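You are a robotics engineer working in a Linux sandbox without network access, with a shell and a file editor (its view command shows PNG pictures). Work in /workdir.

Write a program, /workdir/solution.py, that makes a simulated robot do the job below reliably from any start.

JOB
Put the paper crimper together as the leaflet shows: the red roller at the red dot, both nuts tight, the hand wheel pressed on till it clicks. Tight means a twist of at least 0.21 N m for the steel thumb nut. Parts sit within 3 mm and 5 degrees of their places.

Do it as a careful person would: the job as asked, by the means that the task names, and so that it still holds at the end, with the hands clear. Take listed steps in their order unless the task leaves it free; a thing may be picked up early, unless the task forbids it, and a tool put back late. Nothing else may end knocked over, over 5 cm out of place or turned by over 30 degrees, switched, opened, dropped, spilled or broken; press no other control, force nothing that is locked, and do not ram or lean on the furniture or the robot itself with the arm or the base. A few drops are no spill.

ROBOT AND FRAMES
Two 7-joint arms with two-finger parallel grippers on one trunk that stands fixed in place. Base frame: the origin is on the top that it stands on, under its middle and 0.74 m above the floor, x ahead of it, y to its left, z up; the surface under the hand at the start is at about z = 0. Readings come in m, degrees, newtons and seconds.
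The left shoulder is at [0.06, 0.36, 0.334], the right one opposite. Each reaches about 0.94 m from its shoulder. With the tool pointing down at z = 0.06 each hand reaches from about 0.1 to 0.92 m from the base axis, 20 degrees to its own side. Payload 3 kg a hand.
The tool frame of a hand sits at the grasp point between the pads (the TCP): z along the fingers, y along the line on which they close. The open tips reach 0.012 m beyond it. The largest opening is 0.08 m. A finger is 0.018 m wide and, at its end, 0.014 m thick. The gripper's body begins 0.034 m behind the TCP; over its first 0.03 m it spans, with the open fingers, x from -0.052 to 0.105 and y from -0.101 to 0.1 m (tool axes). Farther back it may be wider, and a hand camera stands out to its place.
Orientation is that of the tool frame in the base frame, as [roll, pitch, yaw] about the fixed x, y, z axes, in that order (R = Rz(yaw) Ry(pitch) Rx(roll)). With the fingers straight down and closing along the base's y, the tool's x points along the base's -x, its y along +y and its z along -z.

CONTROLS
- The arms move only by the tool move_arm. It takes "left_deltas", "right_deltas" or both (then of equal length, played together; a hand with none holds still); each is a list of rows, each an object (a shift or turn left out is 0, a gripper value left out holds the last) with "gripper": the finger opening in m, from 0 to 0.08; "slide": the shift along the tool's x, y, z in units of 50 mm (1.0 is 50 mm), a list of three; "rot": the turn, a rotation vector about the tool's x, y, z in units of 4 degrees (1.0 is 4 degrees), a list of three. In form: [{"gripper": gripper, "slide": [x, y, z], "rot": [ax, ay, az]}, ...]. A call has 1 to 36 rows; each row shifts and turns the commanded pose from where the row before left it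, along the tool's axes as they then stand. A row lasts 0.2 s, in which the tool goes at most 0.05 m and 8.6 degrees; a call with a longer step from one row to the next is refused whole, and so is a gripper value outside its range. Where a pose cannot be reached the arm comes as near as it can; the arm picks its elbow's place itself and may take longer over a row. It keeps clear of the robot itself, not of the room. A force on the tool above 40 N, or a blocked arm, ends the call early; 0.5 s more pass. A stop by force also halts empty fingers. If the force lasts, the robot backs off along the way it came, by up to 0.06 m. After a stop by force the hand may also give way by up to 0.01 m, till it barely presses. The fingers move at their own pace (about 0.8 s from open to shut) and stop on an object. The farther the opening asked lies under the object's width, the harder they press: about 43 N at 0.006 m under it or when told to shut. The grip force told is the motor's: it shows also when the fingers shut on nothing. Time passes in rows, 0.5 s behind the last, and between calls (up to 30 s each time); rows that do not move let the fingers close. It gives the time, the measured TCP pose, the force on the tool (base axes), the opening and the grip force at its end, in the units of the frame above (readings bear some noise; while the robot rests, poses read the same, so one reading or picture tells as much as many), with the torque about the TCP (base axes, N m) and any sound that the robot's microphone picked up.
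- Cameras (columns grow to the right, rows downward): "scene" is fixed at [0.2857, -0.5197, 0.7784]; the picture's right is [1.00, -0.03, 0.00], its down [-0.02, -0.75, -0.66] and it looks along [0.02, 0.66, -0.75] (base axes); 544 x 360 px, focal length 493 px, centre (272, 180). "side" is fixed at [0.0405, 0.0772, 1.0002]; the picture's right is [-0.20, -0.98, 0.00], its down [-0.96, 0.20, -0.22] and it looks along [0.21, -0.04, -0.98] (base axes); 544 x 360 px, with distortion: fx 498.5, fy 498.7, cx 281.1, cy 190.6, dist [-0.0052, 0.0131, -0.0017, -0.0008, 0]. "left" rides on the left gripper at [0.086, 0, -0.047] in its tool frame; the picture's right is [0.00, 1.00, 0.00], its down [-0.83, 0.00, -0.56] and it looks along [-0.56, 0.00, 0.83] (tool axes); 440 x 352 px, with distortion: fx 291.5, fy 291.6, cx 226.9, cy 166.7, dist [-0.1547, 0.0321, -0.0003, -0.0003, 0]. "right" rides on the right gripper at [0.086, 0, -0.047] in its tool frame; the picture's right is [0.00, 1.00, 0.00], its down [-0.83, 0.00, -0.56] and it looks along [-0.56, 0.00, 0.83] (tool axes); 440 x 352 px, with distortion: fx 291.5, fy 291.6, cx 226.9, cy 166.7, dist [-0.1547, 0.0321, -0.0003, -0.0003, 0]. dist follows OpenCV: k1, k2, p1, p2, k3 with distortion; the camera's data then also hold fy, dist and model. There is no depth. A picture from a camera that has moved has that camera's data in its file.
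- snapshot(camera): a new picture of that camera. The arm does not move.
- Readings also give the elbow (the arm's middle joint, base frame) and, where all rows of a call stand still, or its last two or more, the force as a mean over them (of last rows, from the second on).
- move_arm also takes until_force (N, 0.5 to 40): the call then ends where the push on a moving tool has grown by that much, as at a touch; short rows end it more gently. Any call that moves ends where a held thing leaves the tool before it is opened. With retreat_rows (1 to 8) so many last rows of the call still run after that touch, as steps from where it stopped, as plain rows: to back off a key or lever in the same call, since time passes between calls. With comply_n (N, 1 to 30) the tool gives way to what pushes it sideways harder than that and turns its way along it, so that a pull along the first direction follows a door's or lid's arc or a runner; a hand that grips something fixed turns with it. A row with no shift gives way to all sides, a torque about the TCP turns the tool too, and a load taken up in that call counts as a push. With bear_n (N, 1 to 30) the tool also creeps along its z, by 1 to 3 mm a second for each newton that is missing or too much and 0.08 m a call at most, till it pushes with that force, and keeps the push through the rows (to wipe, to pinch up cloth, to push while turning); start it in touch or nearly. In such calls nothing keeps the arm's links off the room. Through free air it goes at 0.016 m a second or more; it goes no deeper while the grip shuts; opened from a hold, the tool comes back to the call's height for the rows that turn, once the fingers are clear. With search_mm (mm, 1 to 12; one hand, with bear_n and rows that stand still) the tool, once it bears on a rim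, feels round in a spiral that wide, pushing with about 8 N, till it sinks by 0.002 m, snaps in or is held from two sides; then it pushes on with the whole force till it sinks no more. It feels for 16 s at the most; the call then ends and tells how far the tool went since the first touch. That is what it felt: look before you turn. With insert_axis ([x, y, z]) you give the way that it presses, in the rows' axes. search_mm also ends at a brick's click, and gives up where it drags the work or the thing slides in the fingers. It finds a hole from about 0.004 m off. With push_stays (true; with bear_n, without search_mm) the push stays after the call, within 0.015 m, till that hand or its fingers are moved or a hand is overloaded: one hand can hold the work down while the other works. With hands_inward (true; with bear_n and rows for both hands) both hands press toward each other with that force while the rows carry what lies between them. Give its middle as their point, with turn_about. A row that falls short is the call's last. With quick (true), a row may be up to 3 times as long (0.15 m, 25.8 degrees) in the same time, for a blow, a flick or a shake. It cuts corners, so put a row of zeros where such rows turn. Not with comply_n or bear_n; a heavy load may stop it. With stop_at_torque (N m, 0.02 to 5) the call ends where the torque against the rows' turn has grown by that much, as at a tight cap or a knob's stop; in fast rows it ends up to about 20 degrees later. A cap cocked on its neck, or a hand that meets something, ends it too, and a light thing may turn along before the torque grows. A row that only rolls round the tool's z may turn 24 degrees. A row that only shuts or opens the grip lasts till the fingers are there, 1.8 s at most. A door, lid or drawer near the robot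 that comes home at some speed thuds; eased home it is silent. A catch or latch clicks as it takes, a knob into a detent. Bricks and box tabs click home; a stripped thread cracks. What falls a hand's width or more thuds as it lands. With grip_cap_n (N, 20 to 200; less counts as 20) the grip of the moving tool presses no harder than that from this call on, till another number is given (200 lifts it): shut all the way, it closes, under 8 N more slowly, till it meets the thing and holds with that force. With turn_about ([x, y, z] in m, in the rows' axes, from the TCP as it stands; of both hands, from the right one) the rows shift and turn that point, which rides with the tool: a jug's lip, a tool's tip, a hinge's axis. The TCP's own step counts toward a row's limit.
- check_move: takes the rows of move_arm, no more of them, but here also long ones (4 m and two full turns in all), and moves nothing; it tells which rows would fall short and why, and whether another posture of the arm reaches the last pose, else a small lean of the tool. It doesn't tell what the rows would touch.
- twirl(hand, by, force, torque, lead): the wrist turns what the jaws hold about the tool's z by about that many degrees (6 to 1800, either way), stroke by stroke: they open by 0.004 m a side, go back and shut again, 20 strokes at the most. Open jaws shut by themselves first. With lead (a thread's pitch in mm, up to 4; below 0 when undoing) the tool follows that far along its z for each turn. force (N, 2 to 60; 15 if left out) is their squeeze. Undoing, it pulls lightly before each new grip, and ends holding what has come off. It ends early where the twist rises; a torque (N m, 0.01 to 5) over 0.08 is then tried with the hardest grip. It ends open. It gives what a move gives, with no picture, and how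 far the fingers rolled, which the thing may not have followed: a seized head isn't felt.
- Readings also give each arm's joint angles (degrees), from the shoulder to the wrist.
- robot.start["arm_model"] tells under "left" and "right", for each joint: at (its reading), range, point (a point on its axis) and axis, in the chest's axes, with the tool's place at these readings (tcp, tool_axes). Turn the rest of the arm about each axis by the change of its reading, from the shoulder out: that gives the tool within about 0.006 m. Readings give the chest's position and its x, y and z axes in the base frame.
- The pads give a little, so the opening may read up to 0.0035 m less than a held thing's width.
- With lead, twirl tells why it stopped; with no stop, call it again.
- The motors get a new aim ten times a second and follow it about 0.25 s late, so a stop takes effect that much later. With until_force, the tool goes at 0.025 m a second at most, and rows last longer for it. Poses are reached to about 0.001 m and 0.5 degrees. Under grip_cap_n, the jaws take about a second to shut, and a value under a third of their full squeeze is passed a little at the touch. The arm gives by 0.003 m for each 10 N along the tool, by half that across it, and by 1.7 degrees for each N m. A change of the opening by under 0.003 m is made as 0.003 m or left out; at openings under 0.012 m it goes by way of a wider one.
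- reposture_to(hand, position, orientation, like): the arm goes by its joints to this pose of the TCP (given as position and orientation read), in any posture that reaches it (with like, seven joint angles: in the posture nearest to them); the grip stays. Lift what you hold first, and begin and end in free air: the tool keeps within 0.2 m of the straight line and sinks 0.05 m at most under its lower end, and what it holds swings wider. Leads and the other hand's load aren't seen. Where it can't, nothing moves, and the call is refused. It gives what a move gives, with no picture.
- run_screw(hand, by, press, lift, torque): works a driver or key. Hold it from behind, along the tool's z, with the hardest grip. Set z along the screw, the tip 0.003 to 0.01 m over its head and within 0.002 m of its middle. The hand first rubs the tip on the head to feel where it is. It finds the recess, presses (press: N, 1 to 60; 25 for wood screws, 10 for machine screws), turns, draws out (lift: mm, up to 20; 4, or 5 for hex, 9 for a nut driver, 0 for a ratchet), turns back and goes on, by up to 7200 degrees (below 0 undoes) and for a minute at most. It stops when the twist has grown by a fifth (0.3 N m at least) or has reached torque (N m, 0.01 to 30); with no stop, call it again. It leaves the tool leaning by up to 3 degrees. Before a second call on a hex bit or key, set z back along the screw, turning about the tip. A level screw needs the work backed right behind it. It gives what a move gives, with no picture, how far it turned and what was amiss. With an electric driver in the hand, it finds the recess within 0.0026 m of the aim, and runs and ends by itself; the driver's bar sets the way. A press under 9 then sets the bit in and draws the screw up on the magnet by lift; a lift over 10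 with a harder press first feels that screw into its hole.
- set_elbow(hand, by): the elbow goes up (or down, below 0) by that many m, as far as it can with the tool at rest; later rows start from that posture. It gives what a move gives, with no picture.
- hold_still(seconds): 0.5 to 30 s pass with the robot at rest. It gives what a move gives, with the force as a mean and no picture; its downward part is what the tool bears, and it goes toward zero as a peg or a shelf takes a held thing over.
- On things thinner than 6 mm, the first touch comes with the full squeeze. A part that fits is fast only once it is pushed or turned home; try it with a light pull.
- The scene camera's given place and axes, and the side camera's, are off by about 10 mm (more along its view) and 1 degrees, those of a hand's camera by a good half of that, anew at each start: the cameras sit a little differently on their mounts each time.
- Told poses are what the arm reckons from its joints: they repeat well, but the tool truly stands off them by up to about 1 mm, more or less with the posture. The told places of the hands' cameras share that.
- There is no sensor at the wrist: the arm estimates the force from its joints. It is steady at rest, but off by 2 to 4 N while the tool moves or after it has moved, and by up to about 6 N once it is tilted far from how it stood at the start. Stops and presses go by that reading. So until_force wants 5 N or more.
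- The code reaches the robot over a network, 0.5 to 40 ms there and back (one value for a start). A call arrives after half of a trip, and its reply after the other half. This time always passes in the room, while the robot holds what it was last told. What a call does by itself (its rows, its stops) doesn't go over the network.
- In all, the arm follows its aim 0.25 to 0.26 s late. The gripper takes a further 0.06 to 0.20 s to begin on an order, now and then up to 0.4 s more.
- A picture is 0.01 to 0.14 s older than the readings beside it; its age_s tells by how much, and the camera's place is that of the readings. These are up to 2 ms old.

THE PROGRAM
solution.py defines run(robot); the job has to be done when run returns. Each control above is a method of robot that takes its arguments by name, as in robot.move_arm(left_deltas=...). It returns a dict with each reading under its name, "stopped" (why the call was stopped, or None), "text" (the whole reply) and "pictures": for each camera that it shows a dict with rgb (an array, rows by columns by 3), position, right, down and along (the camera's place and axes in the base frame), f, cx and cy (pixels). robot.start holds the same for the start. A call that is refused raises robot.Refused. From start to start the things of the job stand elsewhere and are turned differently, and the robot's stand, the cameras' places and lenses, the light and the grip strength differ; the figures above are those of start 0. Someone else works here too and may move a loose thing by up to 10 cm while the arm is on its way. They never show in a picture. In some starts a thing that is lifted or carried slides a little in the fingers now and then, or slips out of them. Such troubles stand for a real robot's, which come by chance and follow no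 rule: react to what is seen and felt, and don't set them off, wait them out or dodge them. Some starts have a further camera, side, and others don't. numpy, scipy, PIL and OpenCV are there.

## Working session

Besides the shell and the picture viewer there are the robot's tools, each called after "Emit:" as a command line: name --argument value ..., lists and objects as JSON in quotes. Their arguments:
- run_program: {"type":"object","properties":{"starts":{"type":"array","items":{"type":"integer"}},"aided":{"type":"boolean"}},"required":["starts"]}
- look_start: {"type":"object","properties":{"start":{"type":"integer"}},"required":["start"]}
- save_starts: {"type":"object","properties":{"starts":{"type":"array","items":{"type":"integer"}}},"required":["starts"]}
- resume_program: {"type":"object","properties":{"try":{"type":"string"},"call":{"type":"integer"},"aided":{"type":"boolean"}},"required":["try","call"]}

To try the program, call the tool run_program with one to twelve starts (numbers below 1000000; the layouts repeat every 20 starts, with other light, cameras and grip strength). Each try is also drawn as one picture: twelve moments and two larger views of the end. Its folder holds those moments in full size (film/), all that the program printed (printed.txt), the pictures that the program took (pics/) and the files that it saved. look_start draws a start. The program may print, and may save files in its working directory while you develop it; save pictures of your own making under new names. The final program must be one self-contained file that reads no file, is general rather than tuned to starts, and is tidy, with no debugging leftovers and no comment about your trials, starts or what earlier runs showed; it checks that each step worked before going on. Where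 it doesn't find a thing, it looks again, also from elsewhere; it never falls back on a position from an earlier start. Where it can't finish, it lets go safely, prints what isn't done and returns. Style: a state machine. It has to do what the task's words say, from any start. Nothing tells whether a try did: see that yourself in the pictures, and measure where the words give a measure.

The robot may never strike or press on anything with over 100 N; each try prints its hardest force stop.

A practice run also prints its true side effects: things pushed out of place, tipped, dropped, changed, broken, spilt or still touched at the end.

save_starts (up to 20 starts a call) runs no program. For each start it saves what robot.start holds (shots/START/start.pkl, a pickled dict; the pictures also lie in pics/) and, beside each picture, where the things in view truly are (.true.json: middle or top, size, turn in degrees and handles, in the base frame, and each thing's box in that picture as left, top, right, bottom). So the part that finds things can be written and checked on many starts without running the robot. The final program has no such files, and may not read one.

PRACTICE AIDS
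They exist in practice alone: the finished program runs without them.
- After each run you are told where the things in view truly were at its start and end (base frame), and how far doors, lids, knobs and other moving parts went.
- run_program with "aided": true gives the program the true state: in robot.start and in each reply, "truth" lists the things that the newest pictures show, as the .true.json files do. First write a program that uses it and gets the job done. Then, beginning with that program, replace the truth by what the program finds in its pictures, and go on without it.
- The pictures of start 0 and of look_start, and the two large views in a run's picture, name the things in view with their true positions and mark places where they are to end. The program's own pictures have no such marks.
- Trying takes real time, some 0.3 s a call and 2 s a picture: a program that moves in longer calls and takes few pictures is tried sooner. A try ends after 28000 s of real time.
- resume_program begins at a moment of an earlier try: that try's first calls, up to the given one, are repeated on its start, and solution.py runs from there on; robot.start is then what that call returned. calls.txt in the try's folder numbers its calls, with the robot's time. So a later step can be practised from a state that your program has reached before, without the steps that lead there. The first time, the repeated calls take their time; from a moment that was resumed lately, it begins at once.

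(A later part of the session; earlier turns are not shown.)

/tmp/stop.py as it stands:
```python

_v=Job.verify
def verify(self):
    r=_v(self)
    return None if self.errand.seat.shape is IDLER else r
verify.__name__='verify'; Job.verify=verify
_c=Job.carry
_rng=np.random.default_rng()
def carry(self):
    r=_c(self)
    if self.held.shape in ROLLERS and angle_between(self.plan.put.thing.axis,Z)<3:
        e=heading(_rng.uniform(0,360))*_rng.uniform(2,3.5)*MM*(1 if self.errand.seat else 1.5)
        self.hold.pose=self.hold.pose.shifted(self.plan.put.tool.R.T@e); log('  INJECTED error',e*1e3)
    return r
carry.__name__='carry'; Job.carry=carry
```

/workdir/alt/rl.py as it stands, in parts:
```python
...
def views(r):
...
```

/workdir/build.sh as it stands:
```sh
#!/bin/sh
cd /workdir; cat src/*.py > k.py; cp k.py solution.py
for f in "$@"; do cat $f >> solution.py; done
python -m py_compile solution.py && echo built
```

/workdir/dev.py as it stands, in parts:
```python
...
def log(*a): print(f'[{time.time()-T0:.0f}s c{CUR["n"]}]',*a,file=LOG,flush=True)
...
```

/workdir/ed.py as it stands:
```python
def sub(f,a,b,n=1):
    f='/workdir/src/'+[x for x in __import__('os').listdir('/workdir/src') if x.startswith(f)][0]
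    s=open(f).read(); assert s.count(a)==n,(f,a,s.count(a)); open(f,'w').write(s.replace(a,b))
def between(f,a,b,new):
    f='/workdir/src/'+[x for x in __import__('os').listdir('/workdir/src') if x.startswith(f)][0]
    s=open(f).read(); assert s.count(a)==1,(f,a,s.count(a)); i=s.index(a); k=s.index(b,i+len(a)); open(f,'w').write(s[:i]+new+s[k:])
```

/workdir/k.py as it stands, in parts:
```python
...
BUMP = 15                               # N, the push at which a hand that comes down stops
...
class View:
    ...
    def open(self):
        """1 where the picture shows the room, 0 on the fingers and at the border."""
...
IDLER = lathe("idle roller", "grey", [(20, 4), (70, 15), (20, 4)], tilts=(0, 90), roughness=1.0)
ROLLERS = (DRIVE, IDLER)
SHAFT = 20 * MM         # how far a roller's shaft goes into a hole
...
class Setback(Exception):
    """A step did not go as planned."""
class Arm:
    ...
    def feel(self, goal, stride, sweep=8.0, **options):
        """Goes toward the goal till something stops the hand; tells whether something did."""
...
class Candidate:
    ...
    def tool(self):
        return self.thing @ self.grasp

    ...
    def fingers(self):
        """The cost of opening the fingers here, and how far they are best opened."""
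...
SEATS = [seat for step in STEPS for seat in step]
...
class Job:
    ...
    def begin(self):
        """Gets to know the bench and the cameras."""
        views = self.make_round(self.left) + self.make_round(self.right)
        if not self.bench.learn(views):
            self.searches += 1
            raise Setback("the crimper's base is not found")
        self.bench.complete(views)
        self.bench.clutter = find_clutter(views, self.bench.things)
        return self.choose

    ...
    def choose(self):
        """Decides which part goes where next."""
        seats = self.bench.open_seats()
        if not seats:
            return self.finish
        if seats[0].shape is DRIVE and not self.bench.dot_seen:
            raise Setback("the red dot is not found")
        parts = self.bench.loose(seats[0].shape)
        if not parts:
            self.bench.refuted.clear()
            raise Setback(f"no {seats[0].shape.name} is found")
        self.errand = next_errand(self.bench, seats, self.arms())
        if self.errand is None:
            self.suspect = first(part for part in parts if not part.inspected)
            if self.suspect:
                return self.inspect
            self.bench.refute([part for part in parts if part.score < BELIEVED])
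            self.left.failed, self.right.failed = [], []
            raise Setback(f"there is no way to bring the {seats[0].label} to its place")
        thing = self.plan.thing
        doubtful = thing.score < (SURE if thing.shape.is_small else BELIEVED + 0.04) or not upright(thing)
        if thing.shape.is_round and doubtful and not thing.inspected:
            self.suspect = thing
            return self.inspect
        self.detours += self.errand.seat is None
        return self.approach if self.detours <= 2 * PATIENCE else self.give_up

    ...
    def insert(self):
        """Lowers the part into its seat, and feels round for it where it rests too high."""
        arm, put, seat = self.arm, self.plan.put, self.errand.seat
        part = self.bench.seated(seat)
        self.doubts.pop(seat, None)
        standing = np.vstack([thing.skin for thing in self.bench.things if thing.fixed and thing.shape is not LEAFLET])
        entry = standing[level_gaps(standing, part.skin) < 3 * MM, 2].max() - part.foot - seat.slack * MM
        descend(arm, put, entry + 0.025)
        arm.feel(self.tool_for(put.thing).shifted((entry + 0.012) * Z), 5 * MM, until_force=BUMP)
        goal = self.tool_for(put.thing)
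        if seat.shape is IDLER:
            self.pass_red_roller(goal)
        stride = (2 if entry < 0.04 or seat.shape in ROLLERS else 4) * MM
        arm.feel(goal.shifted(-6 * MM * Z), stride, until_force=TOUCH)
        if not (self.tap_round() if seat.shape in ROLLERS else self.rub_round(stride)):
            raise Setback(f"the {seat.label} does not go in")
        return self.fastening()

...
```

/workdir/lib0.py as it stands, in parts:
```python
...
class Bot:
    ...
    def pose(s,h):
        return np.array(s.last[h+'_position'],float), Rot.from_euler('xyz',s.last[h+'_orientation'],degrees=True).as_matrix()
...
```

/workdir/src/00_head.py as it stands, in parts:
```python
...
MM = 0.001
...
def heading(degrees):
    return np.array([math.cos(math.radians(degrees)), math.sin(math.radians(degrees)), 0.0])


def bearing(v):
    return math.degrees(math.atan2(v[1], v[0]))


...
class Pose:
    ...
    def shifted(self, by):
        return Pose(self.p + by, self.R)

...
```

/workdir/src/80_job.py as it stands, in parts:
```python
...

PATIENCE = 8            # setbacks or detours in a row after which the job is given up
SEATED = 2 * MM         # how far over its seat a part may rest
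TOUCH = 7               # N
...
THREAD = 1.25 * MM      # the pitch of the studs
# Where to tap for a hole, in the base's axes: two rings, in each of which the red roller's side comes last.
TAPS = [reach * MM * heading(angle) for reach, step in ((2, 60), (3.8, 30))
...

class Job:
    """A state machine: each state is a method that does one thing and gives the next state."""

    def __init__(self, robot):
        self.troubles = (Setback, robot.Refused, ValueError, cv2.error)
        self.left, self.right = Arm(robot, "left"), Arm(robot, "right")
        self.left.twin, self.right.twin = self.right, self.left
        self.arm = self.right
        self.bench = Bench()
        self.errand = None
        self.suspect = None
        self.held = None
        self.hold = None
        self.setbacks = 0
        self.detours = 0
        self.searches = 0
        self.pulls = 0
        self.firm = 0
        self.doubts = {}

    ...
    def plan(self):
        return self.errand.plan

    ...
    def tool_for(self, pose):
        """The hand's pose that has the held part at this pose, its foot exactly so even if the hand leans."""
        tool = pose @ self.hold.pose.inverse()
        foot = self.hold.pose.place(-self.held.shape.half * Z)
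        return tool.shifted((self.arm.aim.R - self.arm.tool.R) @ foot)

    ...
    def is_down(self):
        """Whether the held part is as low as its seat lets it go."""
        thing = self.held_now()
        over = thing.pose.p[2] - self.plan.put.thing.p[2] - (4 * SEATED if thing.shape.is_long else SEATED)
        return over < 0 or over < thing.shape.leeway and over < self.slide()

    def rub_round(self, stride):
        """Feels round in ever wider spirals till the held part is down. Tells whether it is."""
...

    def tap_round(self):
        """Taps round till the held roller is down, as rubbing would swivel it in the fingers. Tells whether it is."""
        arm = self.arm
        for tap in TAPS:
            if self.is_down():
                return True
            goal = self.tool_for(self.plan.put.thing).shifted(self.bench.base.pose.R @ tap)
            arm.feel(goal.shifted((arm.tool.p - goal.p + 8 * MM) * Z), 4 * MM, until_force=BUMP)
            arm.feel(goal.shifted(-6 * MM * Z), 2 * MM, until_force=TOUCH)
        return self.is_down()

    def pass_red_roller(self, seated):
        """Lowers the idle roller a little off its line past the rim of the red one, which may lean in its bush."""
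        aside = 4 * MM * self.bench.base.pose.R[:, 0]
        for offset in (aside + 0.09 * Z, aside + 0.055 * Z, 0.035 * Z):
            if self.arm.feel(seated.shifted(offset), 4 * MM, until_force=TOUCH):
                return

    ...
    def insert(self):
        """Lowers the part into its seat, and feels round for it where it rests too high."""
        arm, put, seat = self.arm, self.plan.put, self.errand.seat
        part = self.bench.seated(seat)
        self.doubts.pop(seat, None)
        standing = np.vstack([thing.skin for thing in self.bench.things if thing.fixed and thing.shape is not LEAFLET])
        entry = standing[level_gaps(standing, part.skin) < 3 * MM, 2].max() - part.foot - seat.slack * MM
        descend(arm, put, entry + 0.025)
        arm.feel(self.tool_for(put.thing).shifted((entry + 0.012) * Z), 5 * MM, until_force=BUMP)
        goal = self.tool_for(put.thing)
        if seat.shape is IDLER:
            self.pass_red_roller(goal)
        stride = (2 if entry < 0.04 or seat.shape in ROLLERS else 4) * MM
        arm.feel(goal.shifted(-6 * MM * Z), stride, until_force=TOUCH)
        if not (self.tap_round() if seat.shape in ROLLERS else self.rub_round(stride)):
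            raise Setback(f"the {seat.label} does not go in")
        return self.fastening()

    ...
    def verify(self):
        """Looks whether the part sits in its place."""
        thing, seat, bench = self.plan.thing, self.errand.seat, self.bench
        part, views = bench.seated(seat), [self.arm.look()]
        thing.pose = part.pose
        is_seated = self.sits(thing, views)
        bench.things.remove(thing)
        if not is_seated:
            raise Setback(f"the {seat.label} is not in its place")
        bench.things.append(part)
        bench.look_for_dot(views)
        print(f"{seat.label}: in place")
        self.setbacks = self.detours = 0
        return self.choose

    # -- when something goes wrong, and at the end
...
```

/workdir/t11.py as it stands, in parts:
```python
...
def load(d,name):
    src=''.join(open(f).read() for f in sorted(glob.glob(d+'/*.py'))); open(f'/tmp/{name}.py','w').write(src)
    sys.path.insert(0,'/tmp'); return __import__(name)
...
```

```bash
cd /workdir && python - <<'E'
from ed import *
s=open('src/80_job.py').read()
a=s.index('    def tap_round(self):'); b=s.index('    def pass_red_roller')
s=s[:a]+'''    def tap_round(self):
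        """Taps round till the held roller is down, as rubbing would swivel it in the fingers. Tells whether it is."""
        if self.is_down():
            return True
        arm = self.arm
        rim, ahead = arm.tool.p[2], bearing(np.cross(arm.tool.R[:, 1], Z))
        for angle in (0, 60, -60, 180, 120, -120):
            goal = self.tool_for(self.plan.put.thing).shifted(3 * MM * heading(ahead + angle))
            arm.feel(goal.shifted((arm.tool.p - goal.p + 8 * MM) * Z), 4 * MM, until_force=BUMP)
            arm.feel(goal.shifted(-6 * MM * Z), 2 * MM, until_force=TOUCH)
            if rim - arm.tool.p[2] > 0.7 * SHAFT and self.is_down():
                return True
        return False

'''+s[b:]
a=s.index("# Where to tap for a hole"); b=s.index("\n\nclass Job")
s=s[:a]+s[b:]
open('src/80_job.py','w').write(s)
sub('80','''        if not (self.tap_round() if seat.shape in ROLLERS else self.rub_round(stride)):
''','''        by_shaft = seat.shape in ROLLERS and self.hold.width < seat.shape.radius
        if not (self.tap_round() if by_shaft else self.rub_round(stride)):
''')
sub('80','''        self.setbacks = self.detours = 0
        return self.choose
''','''        if (count := sum(map(bool, map(bench.occupant, SEATS)))) > self.furthest:
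            self.furthest, self.setbacks, self.detours = count, 0, 0
        return self.choose
''')
sub('80','''        self.setbacks = 0
''','''        self.furthest = 0
        self.setbacks = 0
''')
sub('80','# setbacks or detours in a row after which','# setbacks or detours without progress after which')
E
sed -n 1,16p src/80_job.py
sed -i 's/uniform(2,3.5)/uniform(2,3.3)/' /tmp/stop.py
cat >> /tmp/stop.py <<'E'
_r=Job.recover
def recover(self):
    if self.setbacks>3: return None
    return _r(self)
recover.__name__='recover'; Job.recover=recover
E
./build.sh dev.py /tmp/stop.py
```

```text
# ---------------------------------------------------------------- the job

PATIENCE = 8            # setbacks or detours without progress after which the job is given up
SEATED = 2 * MM         # how far over its seat a part may rest
TOUCH = 7               # N
TIGHT = 0.21            # N m
THREAD = 1.25 * MM      # the pitch of the studs


class Job:
    """A state machine: each state is a method that does one thing and gives the next state."""

    def __init__(self, robot):
        self.troubles = (Setback, robot.Refused, ValueError, cv2.error)
built
```

Emit:
run_program --starts '[123,22,58,59,103,14,1,18]' --aided true

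```text
start 123: the program ran to its end; ended at 231 s after 140 calls; force stops 0; side effects: none; picture: runs/064_start123/film.png
truly, at the start (base frame, m): brass bush middle [0.275, 0.255, 0.008], turned -58.0 degrees; brass bush middle [0.472, 0.151, 0.008], turned 93.0 degrees; spacer sleeve middle [0.491, 0.42, 0.066], turned -98.0 degrees; idle roller middle [0.428, 0.267, 0.055], turned 3.0 degrees; brass bush middle [0.414, 0.144, 0.026], turned 54.0 degrees; brass bush middle [0.439, 0.189, 0.026], turned -82.0 degrees; spacer sleeve middle [0.491, -0.101, 0.066], turned -82.0 degrees; drive roller middle [0.472, 0.082, 0.062], turned -95.0 degrees; bearing plate middle [0.227, 0.289, 0.005], turned 80.0 degrees; steel thumb nut middle [0.349, 0.387, 0.009], turned -178.0 degrees; steel thumb nut middle [0.251, -0.007, 0.009], turned -79.0 degrees; hand wheel middle [0.499, 0.253, 0.014], turned -10.0 degrees; paper crimper leaflet middle [0.646, 0.189, 0.133], turned -89.0 degrees; parts block middle [0.456, -0.075, 0.022], turned -82.0 degrees; brass thumb nut middle [0.508, -0.23, 0.009], turned 90.0 degrees; parts block middle [0.456, 0.394, 0.022], turned -98.0 degrees
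truly, at the end (base frame, m): brass bush middle [0.275, 0.255, 0.008], turned -58.0 degrees; brass bush middle [0.472, 0.151, 0.008], turned 93.0 degrees; spacer sleeve middle [0.491, 0.42, 0.066], turned -98.0 degrees; idle roller middle [0.407, 0.192, 0.062], turned 63.0 degrees; brass bush middle [0.408, 0.16, 0.019], turned 21.0 degrees; brass bush middle [0.408, 0.191, 0.019], turned -110.0 degrees; spacer sleeve middle [0.491, -0.101, 0.066], turned -82.0 degrees; drive roller middle [0.408, 0.16, 0.069], turned -98.0 degrees; bearing plate middle [0.227, 0.289, 0.005], turned 80.0 degrees; steel thumb nut middle [0.349, 0.387, 0.009], turned -178.0 degrees; steel thumb nut middle [0.251, -0.007, 0.009], turned -79.0 degrees; hand wheel middle [0.499, 0.253, 0.014], turned -10.0 degrees; paper crimper leaflet middle [0.646, 0.189, 0.133], turned -89.0 degrees; parts block middle [0.456, 0.394, 0.022], turned -98.0 degrees; parts block middle [0.456, -0.075, 0.022], turned -82.0 degrees; heart tile middle [0.378, -0.183, 0.013], turned -86.0 degrees
lower bush: in place
lower bush: in place
red roller: in place
idle roller: in place

start 22: the program ran to its end; ended at 267 s after 143 calls; force stops 0; side effects: none; picture: runs/064_start22/film.png
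truly, at the start (base frame, m): brass bush middle [0.294, 0.239, 0.008], turned -37.0 degrees; brass bush middle [0.311, 0.343, 0.008], turned -34.0 degrees; spacer sleeve middle [0.463, 0.335, 0.066], turned -73.0 degrees; idle roller middle [0.481, 0.276, 0.061], turned -73.0 degrees; brass bush middle [0.558, -0.193, 0.008], turned 5.0 degrees; brass bush middle [0.41, 0.109, 0.026], turned -33.0 degrees; spacer sleeve middle [0.476, -0.163, 0.066], turned -102.0 degrees; drive roller middle [0.489, -0.103, 0.068], turned -102.0 degrees; bearing plate middle [0.169, -0.02, 0.005], turned -156.0 degrees; steel thumb nut middle [0.472, 0.154, 0.009], turned -165.0 degrees; steel thumb nut middle [0.303, -0.048, 0.009], turned 103.0 degrees; hand wheel middle [0.494, 0.029, 0.014], turned 113.0 degrees; paper crimper leaflet middle [0.642, 0.076, 0.133], turned -90.0 degrees; parts block middle [0.443, 0.296, 0.022], turned -73.0 degrees; parts block middle [0.452, -0.127, 0.022], turned -102.0 degrees; heart tile middle [0.378, -0.283, 0.013], turned -86.0 degrees
truly, at the end (base frame, m): brass bush middle [0.294, 0.239, 0.008], turned -37.0 degrees; brass bush middle [0.408, 0.091, 0.019], turned -173.0 degrees; spacer sleeve middle [0.464, 0.335, 0.066], turned -73.0 degrees; idle roller middle [0.408, 0.091, 0.062], turned -4.0 degrees; brass bush middle [0.558, -0.193, 0.008], turned 5.0 degrees; brass bush middle [0.408, 0.059, 0.019], turned 86.0 degrees; spacer sleeve middle [0.476, -0.163, 0.066], turned -102.0 degrees; drive roller middle [0.408, 0.059, 0.069], turned -101.0 degrees; bearing plate middle [0.169, -0.02, 0.005], turned -156.0 degrees; steel thumb nut middle [0.472, 0.154, 0.009], turned -165.0 degrees; steel thumb nut middle [0.303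, -0.048, 0.009], turned 103.0 degrees; hand wheel middle [0.494, 0.029, 0.014], turned 113.0 degrees; paper crimper leaflet middle [0.642, 0.076, 0.133], turned -90.0 degrees; parts block middle [0.443, 0.296, 0.022], turned -73.0 degrees; parts block middle [0.452, -0.127, 0.022], turned -102.0 degrees; heart tile middle [0.378, -0.283, 0.013], turned -86.0 degrees
lower bush: in place
lower bush: in place
red roller: in place
idle roller: in place

start 58: the program ran to its end; ended at 266 s after 146 calls; force stops 0; side effects: none; picture: runs/064_start58/film.png
truly, at the start (base frame, m): brass bush middle [0.289, 0.275, 0.008], turned -116.0 degrees; brass bush middle [0.497, 0.214, 0.008], turned 10.0 degrees; spacer sleeve middle [0.483, 0.342, 0.066], turned -87.0 degrees; idle roller middle [0.414, 0.206, 0.055], turned 110.0 degrees; brass bush middle [0.365, 0.02, 0.008], turned -20.0 degrees; brass bush middle [0.382, -0.036, 0.008], turned 86.0 degrees; spacer sleeve middle [0.471, -0.19, 0.066], turned -99.0 degrees; drive roller middle [0.44, -0.014, 0.062], turned -60.0 degrees; bearing plate middle [0.281, 0.125, 0.005], turned -76.0 degrees; steel thumb nut middle [0.344, 0.249, 0.009], turned -143.0 degrees; steel thumb nut middle [0.337, -0.056, 0.009], turned 22.0 degrees; hand wheel middle [0.48, 0.077, 0.014], turned -93.0 degrees; paper crimper leaflet middle [0.643, 0.111, 0.133], turned -88.0 degrees; parts block middle [0.445, -0.155, 0.022], turned -99.0 degrees; parts block middle [0.454, 0.31, 0.022], turned -87.0 degrees; heart tile middle [0.378, -0.283, 0.013], turned -86.0 degrees
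truly, at the end (base frame, m): brass bush middle [0.408, 0.09, 0.019], turned 104.0 degrees; brass bush middle [0.497, 0.214, 0.008], turned 10.0 degrees; spacer sleeve middle [0.483, 0.342, 0.066], turned -87.0 degrees; idle roller middle [0.408, 0.091, 0.062], turned 179.0 degrees; brass bush middle [0.408, 0.059, 0.019], turned -160.0 degrees; brass bush middle [0.382, -0.036, 0.008], turned 86.0 degrees; spacer sleeve middle [0.471, -0.19, 0.066], turned -99.0 degrees; drive roller middle [0.409, 0.059, 0.069], turned -60.0 degrees; bearing plate middle [0.281, 0.125, 0.005], turned -76.0 degrees; steel thumb nut middle [0.344, 0.249, 0.009], turned -143.0 degrees; steel thumb nut middle [0.337, -0.056, 0.009], turned 22.0 degrees; hand wheel middle [0.48, 0.077, 0.014], turned -93.0 degrees; paper crimper leaflet middle [0.643, 0.111, 0.133], turned -88.0 degrees; parts block middle [0.454, 0.31, 0.022], turned -87.0 degrees; parts block middle [0.445, -0.155, 0.022], turned -99.0 degrees; heart tile middle [0.378, -0.283, 0.013], turned -86.0 degrees
lower bush: in place
lower bush: in place
red roller: in place
idle roller: in place

start 59: the program ran to its end; ended at 476 s after 246 calls; force stops 0; side effects: none; picture: runs/064_start59/film.png
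truly, at the start (base frame, m): brass bush middle [0.343, 0.305, 0.008], turned 116.0 degrees; brass bush middle [0.49, 0.234, 0.008], turned -4.0 degrees; spacer sleeve middle [0.486, 0.368, 0.066], turned -92.0 degrees; idle roller middle [0.458, 0.155, 0.055], turned 126.0 degrees; brass bush middle [0.356, 0.079, 0.008], turned 156.0 degrees; brass bush middle [0.31, 0.21, 0.008], turned -175.0 degrees; spacer sleeve middle [0.473, -0.107, 0.066], turned -94.0 degrees; drive roller middle [0.317, -0.023, 0.015], turned -94.0 degrees; bearing plate middle [0.247, 0.086, 0.005], turned -95.0 degrees; steel thumb nut middle [0.293, 0.256, 0.009], turned -106.0 degrees; steel thumb nut middle [0.26, -0.083, 0.009], turned 52.0 degrees; hand wheel middle [0.486, 0.031, 0.014], turned 77.0 degrees; paper crimper leaflet middle [0.639, 0.09, 0.133], turned -88.0 degrees; parts block middle [0.444, -0.074, 0.022], turned -94.0 degrees; parts block middle [0.454, 0.338, 0.022], turned -92.0 degrees; brass thumb nut middle [0.508, -0.28, 0.009], turned 90.0 degrees
truly, at the end (base frame, m): brass bush middle [0.408, 0.108, 0.022], turned -175.0 degrees; brass bush middle [0.49, 0.234, 0.008], turned -4.0 degrees; spacer sleeve middle [0.486, 0.368, 0.066], turned -93.0 degrees; idle roller middle [0.408, 0.142, 0.062], turned -100.0 degrees; brass bush middle [0.408, 0.141, 0.019], turned -164.0 degrees; brass bush middle [0.31, 0.21, 0.008], turned -175.0 degrees; spacer sleeve middle [0.473, -0.107, 0.066], turned -94.0 degrees; drive roller middle [0.405, 0.092, 0.07], turned 71.0 degrees; bearing plate middle [0.247, 0.086, 0.005], turned -95.0 degrees; steel thumb nut middle [0.293, 0.256, 0.009], turned -106.0 degrees; steel thumb nut middle [0.26, -0.083,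 0.009], turned 52.0 degrees; hand wheel middle [0.486, 0.031, 0.014], turned 77.0 degrees; paper crimper leaflet middle [0.639, 0.09, 0.133], turned -88.0 degrees; parts block middle [0.454, 0.338, 0.022], turned -92.0 degrees; parts block middle [0.445, -0.074, 0.022], turned -94.0 degrees; heart tile middle [0.378, -0.233, 0.013], turned -86.0 degrees
lower bush: in place
lower bush: in place
red roller: in place
insert: the idle roller does not go in
idle roller: in place

start 103: the program ran to its end; ended at 250 s after 147 calls; force stops 0; side effects: none; picture: runs/064_start103/film.png
truly, at the start (base frame, m): brass bush middle [0.275, 0.255, 0.008], turned -58.0 degrees; brass bush middle [0.472, 0.151, 0.008], turned 93.0 degrees; spacer sleeve middle [0.491, 0.42, 0.066], turned -98.0 degrees; idle roller middle [0.428, 0.267, 0.055], turned 3.0 degrees; brass bush middle [0.414, 0.144, 0.026], turned 54.0 degrees; brass bush middle [0.439, 0.189, 0.026], turned -82.0 degrees; spacer sleeve middle [0.491, -0.101, 0.066], turned -82.0 degrees; drive roller middle [0.472, 0.082, 0.062], turned -95.0 degrees; bearing plate middle [0.227, 0.289, 0.005], turned 80.0 degrees; steel thumb nut middle [0.349, 0.387, 0.009], turned -178.0 degrees; steel thumb nut middle [0.251, -0.007, 0.009], turned -79.0 degrees; hand wheel middle [0.499, 0.253, 0.014], turned -10.0 degrees; paper crimper leaflet middle [0.646, 0.189, 0.133], turned -89.0 degrees; parts block middle [0.456, 0.394, 0.022], turned -98.0 degrees; parts block middle [0.456, -0.075, 0.022], turned -82.0 degrees
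truly, at the end (base frame, m): brass bush middle [0.275, 0.255, 0.008], turned -58.0 degrees; brass bush middle [0.472, 0.151, 0.008], turned 93.0 degrees; spacer sleeve middle [0.491, 0.42, 0.066], turned -98.0 degrees; idle roller middle [0.408, 0.19, 0.062], turned 63.0 degrees; brass bush middle [0.408, 0.16, 0.019], turned 2.0 degrees; brass bush middle [0.408, 0.19, 0.019], turned -113.0 degrees; spacer sleeve middle [0.491, -0.101, 0.066], turned -82.0 degrees; drive roller middle [0.407, 0.16, 0.069], turned -96.0 degrees; bearing plate middle [0.227, 0.289, 0.005], turned 80.0 degrees; steel thumb nut middle [0.349, 0.387, 0.009], turned -178.0 degrees; steel thumb nut middle [0.251, -0.007, 0.009], turned -79.0 degrees; hand wheel middle [0.499, 0.253, 0.014], turned -10.0 degrees; paper crimper leaflet middle [0.646, 0.189, 0.133], turned -89.0 degrees; parts block middle [0.456, 0.394, 0.022], turned -98.0 degrees; parts block middle [0.456, -0.075, 0.022], turned -82.0 degrees; heart tile middle [0.378, -0.183, 0.013], turned -86.0 degrees
lower bush: in place
lower bush: in place
red roller: in place
idle roller: in place

start 14: the program ran to its end; ended at 494 s after 273 calls; force stops 0; side effects: none; picture: runs/064_start14/film.png
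truly, at the start (base frame, m): brass bush middle [0.349, 0.028, 0.008], turned -68.0 degrees; brass bush middle [0.377, 0.371, 0.008], turned -18.0 degrees; spacer sleeve middle [0.479, 0.316, 0.066], turned -90.0 degrees; idle roller middle [0.509, 0.147, 0.055], turned 12.0 degrees; brass bush middle [0.425, 0.052, 0.026], turned 97.0 degrees; brass bush middle [0.263, -0.054, 0.008], turned -56.0 degrees; spacer sleeve middle [0.485, -0.129, 0.066], turned -60.0 degrees; drive roller middle [0.494, 0.008, 0.062], turned 102.0 degrees; bearing plate middle [0.234, 0.1, 0.005], turned -141.0 degrees; steel thumb nut middle [0.282, 0.304, 0.009], turned 78.0 degrees; steel thumb nut middle [0.225, -0.07, 0.009], turned -57.0 degrees; hand wheel middle [0.494, 0.067, 0.014], turned 90.0 degrees; parts block middle [0.448, 0.285, 0.022], turned -90.0 degrees; paper crimper leaflet middle [0.642, 0.087, 0.133], turned -90.0 degrees; brass thumb nut middle [0.508, -0.33, 0.009], turned 90.0 degrees; parts block middle [0.443, -0.118, 0.022], turned -60.0 degrees
truly, at the end (base frame, m): brass bush middle [0.349, 0.028, 0.008], turned -68.0 degrees; brass bush middle [0.408, 0.091, 0.019], turned -128.0 degrees; spacer sleeve middle [0.479, 0.316, 0.066], turned -90.0 degrees; idle roller middle [0.408, 0.091, 0.062], turned 64.0 degrees; brass bush middle [0.408, 0.059, 0.019], turned 116.0 degrees; brass bush middle [0.263, -0.054, 0.008], turned -56.0 degrees; spacer sleeve middle [0.485, -0.129, 0.066], turned -60.0 degrees; drive roller middle [0.408, 0.059, 0.069], turned 102.0 degrees; bearing plate middle [0.234, 0.1, 0.005], turned -141.0 degrees; steel thumb nut middle [0.282, 0.304, 0.009], turned 78.0 degrees; steel thumb nut middle [0.225, -0.07,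 0.009], turned -57.0 degrees; hand wheel middle [0.494, 0.067, 0.014], turned 90.0 degrees; paper crimper leaflet middle [0.642, 0.087, 0.133], turned -90.0 degrees; parts block middle [0.448, 0.285, 0.022], turned -90.0 degrees; parts block middle [0.443, -0.118, 0.022], turned -60.0 degrees; heart tile middle [0.378, -0.283, 0.013], turned -86.0 degrees
lower bush: in place
lower bush: in place
red roller: in place
carry: the right hand did not arrive (stopped in row 3 (right hand): the held thing left the tool; the commanded pose is now the measured one)
insert: the idle roller does not go in
idle roller: in place

start 1: the program ran to its end; ended at 279 s after 161 calls; force stops 0; side effects: none; picture: runs/064_start1/film.png
truly, at the start (base frame, m): brass bush middle [0.378, -0.003, 0.008], turned -138.0 degrees; brass bush middle [0.281, 0.294, 0.026], turned -114.0 degrees; spacer sleeve middle [0.429, 0.414, 0.066], turned -63.0 degrees; idle roller middle [0.353, 0.253, 0.055], turned -15.0 degrees; brass bush middle [0.313, 0.08, 0.008], turned 52.0 degrees; brass bush middle [0.466, 0.127, 0.008], turned 35.0 degrees; spacer sleeve middle [0.486, -0.125, 0.066], turned -91.0 degrees; drive roller middle [0.505, 0.08, 0.062], turned 88.0 degrees; bearing plate middle [0.18, -0.016, 0.005], turned -29.0 degrees; steel thumb nut middle [0.279, 0.287, 0.009], turned 23.0 degrees; steel thumb nut middle [0.341, -0.057, 0.009], turned 97.0 degrees; hand wheel middle [0.495, 0.191, 0.014], turned -9.0 degrees; parts block middle [0.415, 0.372, 0.022], turned -63.0 degrees; parts block middle [0.455, -0.094, 0.022], turned -91.0 degrees; paper crimper leaflet middle [0.642, 0.167, 0.133], turned -91.0 degrees; brass thumb nut middle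 [0.508, -0.28, 0.009], turned 90.0 degrees
truly, at the end (base frame, m): brass bush middle [0.378, -0.003, 0.008], turned -138.0 degrees; brass bush middle [0.408, 0.109, 0.019], turned -27.0 degrees; spacer sleeve middle [0.429, 0.414, 0.066], turned -63.0 degrees; idle roller middle [0.408, 0.14, 0.062], turned 55.0 degrees; brass bush middle [0.313, 0.08, 0.008], turned 52.0 degrees; brass bush middle [0.408, 0.14, 0.019], turned 157.0 degrees; spacer sleeve middle [0.486, -0.125, 0.066], turned -91.0 degrees; drive roller middle [0.409, 0.109, 0.069], turned 88.0 degrees; bearing plate middle [0.18, -0.016, 0.005], turned -29.0 degrees; steel thumb nut middle [0.279, 0.287, 0.009], turned 23.0 degrees; steel thumb nut middle [0.341, -0.057, 0.009], turned 97.0 degrees; hand wheel middle [0.495, 0.191, 0.014], turned -9.0 degrees; paper crimper leaflet middle [0.642, 0.167, 0.133], turned -91.0 degrees; parts block middle [0.415, 0.372, 0.022], turned -63.0 degrees; parts block middle [0.455, -0.094, 0.022], turned -91.0 degrees; heart tile middle [0.378, -0.233, 0.013], turned -86.0 degrees
lower bush: in place
lower bush: in place
red roller: in place
idle roller: in place

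start 18: the program ran to its end; ended at 231 s after 125 calls; force stops 0; side effects: none; picture: runs/064_start18/film.png
truly, at the start (base frame, m): brass bush middle [0.289, 0.275, 0.008], turned -116.0 degrees; brass bush middle [0.497, 0.214, 0.008], turned 10.0 degrees; spacer sleeve middle [0.483, 0.342, 0.066], turned -87.0 degrees; idle roller middle [0.414, 0.206, 0.055], turned 110.0 degrees; brass bush middle [0.365, 0.02, 0.008], turned -20.0 degrees; brass bush middle [0.382, -0.036, 0.008], turned 86.0 degrees; spacer sleeve middle [0.471, -0.19, 0.066], turned -99.0 degrees; drive roller middle [0.44, -0.014, 0.062], turned -60.0 degrees; bearing plate middle [0.281, 0.126, 0.005], turned -76.0 degrees; steel thumb nut middle [0.344, 0.249, 0.009], turned -143.0 degrees; steel thumb nut middle [0.337, -0.056, 0.009], turned 22.0 degrees; hand wheel middle [0.48, 0.077, 0.014], turned -93.0 degrees; paper crimper leaflet middle [0.643, 0.111, 0.133], turned -88.0 degrees; parts block middle [0.445, -0.155, 0.022], turned -99.0 degrees; heart tile middle [0.378, -0.283, 0.013], turned -86.0 degrees; brass thumb nut middle [0.508, -0.33, 0.009], turned 90.0 degrees
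truly, at the end (base frame, m): brass bush middle [0.408, 0.09, 0.019], turned 106.0 degrees; brass bush middle [0.497, 0.214, 0.008], turned 10.0 degrees; spacer sleeve middle [0.483, 0.342, 0.066], turned -87.0 degrees; idle roller middle [0.408, 0.09, 0.062], turned 179.0 degrees; brass bush middle [0.408, 0.059, 0.019], turned -159.0 degrees; brass bush middle [0.382, -0.036, 0.008], turned 86.0 degrees; spacer sleeve middle [0.471, -0.19, 0.066], turned -99.0 degrees; drive roller middle [0.409, 0.059, 0.069], turned -59.0 degrees; bearing plate middle [0.281, 0.126, 0.005], turned -76.0 degrees; steel thumb nut middle [0.344, 0.249, 0.009], turned -143.0 degrees; steel thumb nut middle [0.337, -0.056, 0.009], turned 22.0 degrees; hand wheel middle [0.48, 0.077, 0.014], turned -93.0 degrees; paper crimper leaflet middle [0.643, 0.111, 0.133], turned -88.0 degrees; parts block middle [0.453, 0.31, 0.022], turned -87.0 degrees; parts block middle [0.445, -0.155, 0.022], turned -99.0 degrees; heart tile middle [0.378, -0.283, 0.013], turned -86.0 degrees
lower bush: in place
lower bush: in place
red roller: in place
idle roller: in place
```

```bash
cd /workdir && for s in 59 14; do echo == $s; sed 's/  */ /g' runs/064_start$s/log.txt | awk '/PLAN.*idle roller/{f=1} f' | grep "INJ\|sag\|SETB\|PLAN\|'until_force': 7\|over seat\|seating" | sed "s/ w7.*//" | cut -c1-150 | head -48; done; python - <<'E'
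import pickle,numpy as np
for s in (59,14):
  print(s)
  V=pickle.load(open(f'runs/064_start{s}/views.pkl','rb')); last=None
  for v in V:
    if v['n']>110:
        t=[(x['name'][:5],tuple(np.round(np.array(x['centre'])*1e3).astype(int).tolist()),x.get('tilt')) for x in v['truth'] or [] if x['name'] in('idle roller','drive roller') or x['name']=='brass bush' and abs(x['centre'][0]-.408)<.01]
        if t!=last and len(t)>2: print(v['n'],v['tag'],t)
        last=t
E
```

```text
== 59
[565s c120] PLAN 1s right idle roller[458. 154. 55.] t0 s0.55 -> ('idle roller', 15.5) cost 0.2 hold [ 0. 0. 49.] | yaw-0 pit-0 o22 c0.0 | yaw70 pit-0
[582s c134] sag 0.0 [ 0. 0. -0.3]
[585s c137] INJECTED error [2.2 1.7 0. ]
[589s c141] move_ r [405.6 142.1 201.4]
[591s c142] move_ r [405. 140.9 166. ]
[592s c143] move_ r [405.3 137.7 146.6]
[595s c144] move_ r [406. 138.2 131.6]
[597s c145] sag 0.0 [-2.5 -2.6 -0.1]
[600s c147] move_ r [406.8 140.4 131.4]
[603s c149] move_ r [403. 138.9 131.5]
[605s c151] move_ r [409.3 138.4 131.6]
[608s c153] move_ r [404.8 134.1 131.6]
[611s c155] move_ r [402.7 136.6 131.6]
[614s c157] move_ r [407.6 135.3 131.5]
[614s c157] SETBACK the idle roller does not go in
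[618s c160] INJECTED error [ 1.6 -2.6 0. ]
[625s c164] sag 0.0 [-6.7 3.8 0.1]
[628s c166] move_ r [420.6 311.8 130.5]
[630s c168] move_ r [418.8 314.9 130.5]
[633s c170] move_ r [418.3 308.9 130.4]
[635s c172] move_ r [413.9 311.5 130.5]
[638s c174] move_ r [415.8 314.9 130.3]
[640s c176] move_ r [415.2 309.2 130.4]
[660s c190] PLAN 4s right idle roller[461.3 289.8 41. ] t90 s0.53 -> table[415.7 -42.4 61. ] t0 cost 6.9 hold [-14. 0. 4.] | yaw4 pit4 o44 c2.4 | yaw-
[672s c201] sag -0.5 [ 0.1 -0.4 -0.3]
[676s c205] INJECTED error [-1.7 -3.5 0. ]
[707s c222] PLAN 1s right idle roller[418.1 -38.4 60.8] t0 s0.44 -> ('idle roller', 15.5) cost 0.2 hold [ 0. 0. 49.] | yaw-0 pit-0 o22 c0.0 | yaw70 pi
[716s c233] sag -0.5 [ 0.2 -0.2 -0.4]
[719s c236] INJECTED error [ 0.5 -2.4 0. ]
[721s c240] move_ r [407.3 146.8 200.4]
[722s c241] move_ r [407.2 146.6 165. ]
[722s c242] move_ r [407.9 142.1 145.7]
[724s c243] move_ r [408.7 142.1 110.5]
[724s c243] over seat [ 1.2 -0.1 0.1]
[725s c246] seating 0.50 idle roller[408. 139.6 62. ] t0 s0.44 1
== 14
[544s c106] PLAN 0s right idle roller[509.4 147.1 55. ] t0 s0.55 -> ('idle roller', 15.5) cost 0.2 hold [ 0. 0. 49.] | yaw-0 pit-0 o22 c0.0 | yaw70 pi
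[558s c119] sag -1.0 [-0.2 0.3 -0.2]
[559s c121] SETBACK the right hand did not arrive (stopped in row 3 (right hand): the held thing left the tool; the commanded pose is now the measured
[623s c141] PLAN 0s right idle roller[511.2 149.4 55. ] t0 s0.53 -> ('idle roller', 15.5) cost 0.2 hold [ 0. 0. 49.] | yaw-0 pit-0 o22 c0.0 | yaw70 pi
[641s c152] sag -1.0 [-0.6 0.4 0.2]
[644s c155] INJECTED error [2.4 1.8 0. ]
[648s c159] move_ r [405.7 93.2 201.3]
[650s c160] move_ r [405.3 92.6 166.2]
[651s c161] move_ r [406.1 89.5 146. ]
[653s c162] move_ r [406.2 90. 130.5]
[655s c163] sag 0.0 [-2.6 -1.7 0.6]
[657s c165] move_ r [406.9 92.1 130.5]
[659s c167] move_ r [404. 91. 130.6]
[662s c169] move_ r [409.2 89.5 130.4]
[665s c171] move_ r [404.6 86.5 130.7]
[668s c173] move_ r [402.5 88.1 130.6]
[671s c175] move_ r [408.1 86.9 130.5]
[671s c175] SETBACK the idle roller does not go in
[674s c178] INJECTED error [ 3.1 -1.8 0. ]
[680s c182] sag 0.0 [-7.1 4. -4.4]
[683s c184] move_ r [415.4 258.1 134.1]
[685s c186] move_ r [413.4 260.7 134.4]
[687s c188] move_ r [413. 254.8 134.2]
[690s c190] move_ r [409.4 258.9 134.3]
[692s c192] move_ r [410.8 260.5 134.3]
[695s c194] move_ r [410.5 255.3 134.4]
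[715s c209] PLAN 2s right idle roller[463.8 244.2 41. ] t90 s0.52 -> table[ 431.8 -160.2 61. ] t0 cost 3.2 hold [-25.7 0. 6.6] | yaw23 pit8 o44 c0.2 |
[724s c220] sag -1.0 [-0.4 0.4 0.5]
[727s c224] INJECTED error [0.9 3. 0. ]
[742s c242] PLAN 1s right idle roller[ 429.4 -162.6 61. ] t0 s0.47 -> ('idle roller', 15.5) cost 0.2 hold [ 0. 0. 49.] | yaw-0 pit-0 o22 c0.0 | yaw70 
[750s c253] sag -1.5 [ 0.6 -0.4 -0.2]
[752s c256] INJECTED error [ 0.6 -3.1 0. ]
[755s c260] move_ r [407. 97.4 201.1]
[757s c261] move_ r [408.1 98.5 166. ]
[758s c262] move_ r [407.8 94.1 145.9]
[759s c263] move_ r [408.3 94.4 131.2]
[761s c264] sag 0.0 [-0.9 3.9 -0.3]
[763s c266] move_ r [408. 96.6 131. ]
[765s c268] move_ r [405.7 96.5 131.1]
[769s c270] move_ r [410.6 94.8 111.1]
[769s c270] over seat [2.9 0.7 0.2]
[771s c273] seating 0.52 idle roller[408.3 90.7 62. ] t0 s0.47 1
59
120 verify [('brass', (408, 110, 19), 0), ('idle ', (458, 155, 55), 0), ('brass', (408, 141, 19), 0), ('drive', (407, 110, 69), 0)]
134 grasp [('brass', (408, 110, 19), 0), ('idle ', (458, 155, 78), 0), ('brass', (408, 141, 19), 0), ('drive', (407, 110, 69), 0)]
145 insert [('brass', (408, 109, 19), 0), ('idle ', (406, 138, 82), 1), ('brass', (408, 141, 19), 0), ('drive', (408, 108, 69), 1)]
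164 lay [('brass', (408, 108, 22), 15), ('idle ', (416, 310, 81), 3), ('brass', (408, 141, 19), 0), ('drive', (405, 92, 70), 19)]
183 inspect [('brass', (408, 108, 22), 15), ('idle ', (461, 291, 41), 90), ('brass', (408, 141, 19), 0), ('drive', (405, 92, 70), 19)]
201 grasp [('brass', (408, 108, 22), 15), ('idle ', (461, 290, 64), 90), ('brass', (408, 141, 19), 0), ('drive', (405, 92, 70), 19)]
216 inspect [('brass', (408, 108, 22), 15), ('idle ', (418, -38, 61), 180), ('brass', (408, 141, 19), 0), ('drive', (405, 92, 70), 19)]
233 grasp [('brass', (408, 108, 22), 15), ('idle ', (417, -39, 84), 180), ('brass', (408, 141, 19), 0), ('drive', (405, 92, 70), 19)]
246 verify [('brass', (408, 108, 22), 15), ('idle ', (408, 142, 62), 180), ('brass', (408, 141, 19), 0), ('drive', (405, 92, 70), 19)]
14
111 approach [('brass', (408, 91, 19), 0), ('idle ', (509, 147, 55), 0), ('brass', (408, 59, 19), 0), ('drive', (409, 59, 69), 0)]
119 grasp [('brass', (408, 91, 19), 0), ('idle ', (509, 148, 78), 0), ('brass', (408, 59, 19), 0), ('drive', (409, 59, 69), 0)]
125 survey [('brass', (408, 91, 19), 0), ('idle ', (511, 149, 55), 0), ('brass', (408, 59, 19), 0), ('drive', (409, 59, 69), 0)]
152 grasp [('brass', (408, 91, 19), 0), ('idle ', (511, 150, 79), 0), ('brass', (408, 59, 19), 0), ('drive', (409, 59, 69), 0)]
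163 insert [('brass', (408, 91, 19), 0), ('idle ', (406, 90, 82), 1), ('brass', (408, 59, 19), 0), ('drive', (409, 59, 69), 0)]
182 lay [('brass', (408, 91, 19), 0), ('idle ', (412, 256, 81), 2), ('brass', (408, 59, 19), 0), ('drive', (408, 59, 69), 0)]
201 inspect [('brass', (408, 91, 19), 0), ('idle ', (463, 245, 41), 90), ('brass', (408, 59, 19), 0), ('drive', (408, 59, 69), 0)]
220 grasp [('brass', (408, 91, 19), 0), ('idle ', (463, 245, 66), 90), ('brass', (408, 59, 19), 0), ('drive', (408, 59, 69), 0)]
236 inspect [('brass', (408, 91, 19), 0), ('idle ', (430, -163, 61), 180), ('brass', (408, 59, 19), 0), ('drive', (408, 59, 69), 0)]
253 grasp [('brass', (408, 91, 19), 0), ('idle ', (430, -163, 85), 180), ('brass', (408, 59, 19), 0), ('drive', (408, 59, 69), 0)]
264 insert [('brass', (408, 91, 19), 0), ('idle ', (408, 95, 82), 180), ('brass', (408, 59, 19), 0), ('drive', (408, 59, 69), 0)]
273 verify [('brass', (408, 91, 19), 0), ('idle ', (408, 91, 62), 180), ('brass', (408, 59, 19), 0), ('drive', (408, 59, 69), 0)]
```

```bash
cd /workdir && python - <<'E'
from ed import *
sub('80','''        rim, ahead = arm.tool.p[2], bearing(np.cross(arm.tool.R[:, 1], Z))
        for angle in (0, 60, -60, 180, 120, -120):
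            goal = self.tool_for(self.plan.put.thing).shifted(3 * MM * heading(ahead + angle))
''','''        rim = arm.tool.p[2]
        for tap in TAPS:
            goal = self.tool_for(self.plan.put.thing).shifted(self.bench.base.pose.R @ tap)
''')
sub('80','''THREAD = 1.25 * MM      # the pitch of the studs
''','''THREAD = 1.25 * MM      # the pitch of the studs
# Where to tap for a hole, in the base's axes: mostly away from the red roller, which is easily pushed over.
TAPS = MM * np.array([(3, 0, 0), (-2, 0, 0), (1, 3, 0), (1, -3, 0), (4, 2.5, 0), (4, -2.5, 0)])
''')
sub('80','''            raise Setback(f"the {seat.label} does not go in")
''','''            self.jostled = True
            raise Setback(f"the {seat.label} does not go in")
''')
sub('80','''        self.suspect = thing
        return self.inspect

    # -- putting''','''        self.suspect = thing
        return self.survey if self.jostled else self.inspect

    # -- putting''')
sub('80','''        self.searches += 1
        bench, views = self.bench, []
''','''        self.searches += 1
        self.jostled = False
        bench, views = self.bench, []
''')
sub('80','''        self.furthest = 0
''','''        self.jostled = False
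        self.furthest = 0
''')
E
cat > /tmp/stop.py <<'E'

_v=Job.verify
def verify(self):
    r=_v(self)
    return None if self.errand.seat.shape is IDLER else r
verify.__name__='verify'; Job.verify=verify
_c=Job.carry
_rng=np.random.default_rng(); _done=set()
def carry(self):
    r=_c(self)
    if self.held.shape in ROLLERS and self.errand.seat and self.held.shape not in _done:
        _done.add(self.held.shape)
        e=heading(_rng.uniform(0,360))*_rng.uniform(2.3,3.5)*MM
        self.hold.pose=self.hold.pose.shifted(self.plan.put.tool.R.T@e); log('  INJECTED error',e*1e3)
    return r
carry.__name__='carry'; Job.carry=carry
_r=Job.recover
def recover(self):
    if self.setbacks>3: return None
    return _r(self)
recover.__name__='recover'; Job.recover=recover
E
./build.sh dev.py /tmp/stop.py
```

```text
built
```

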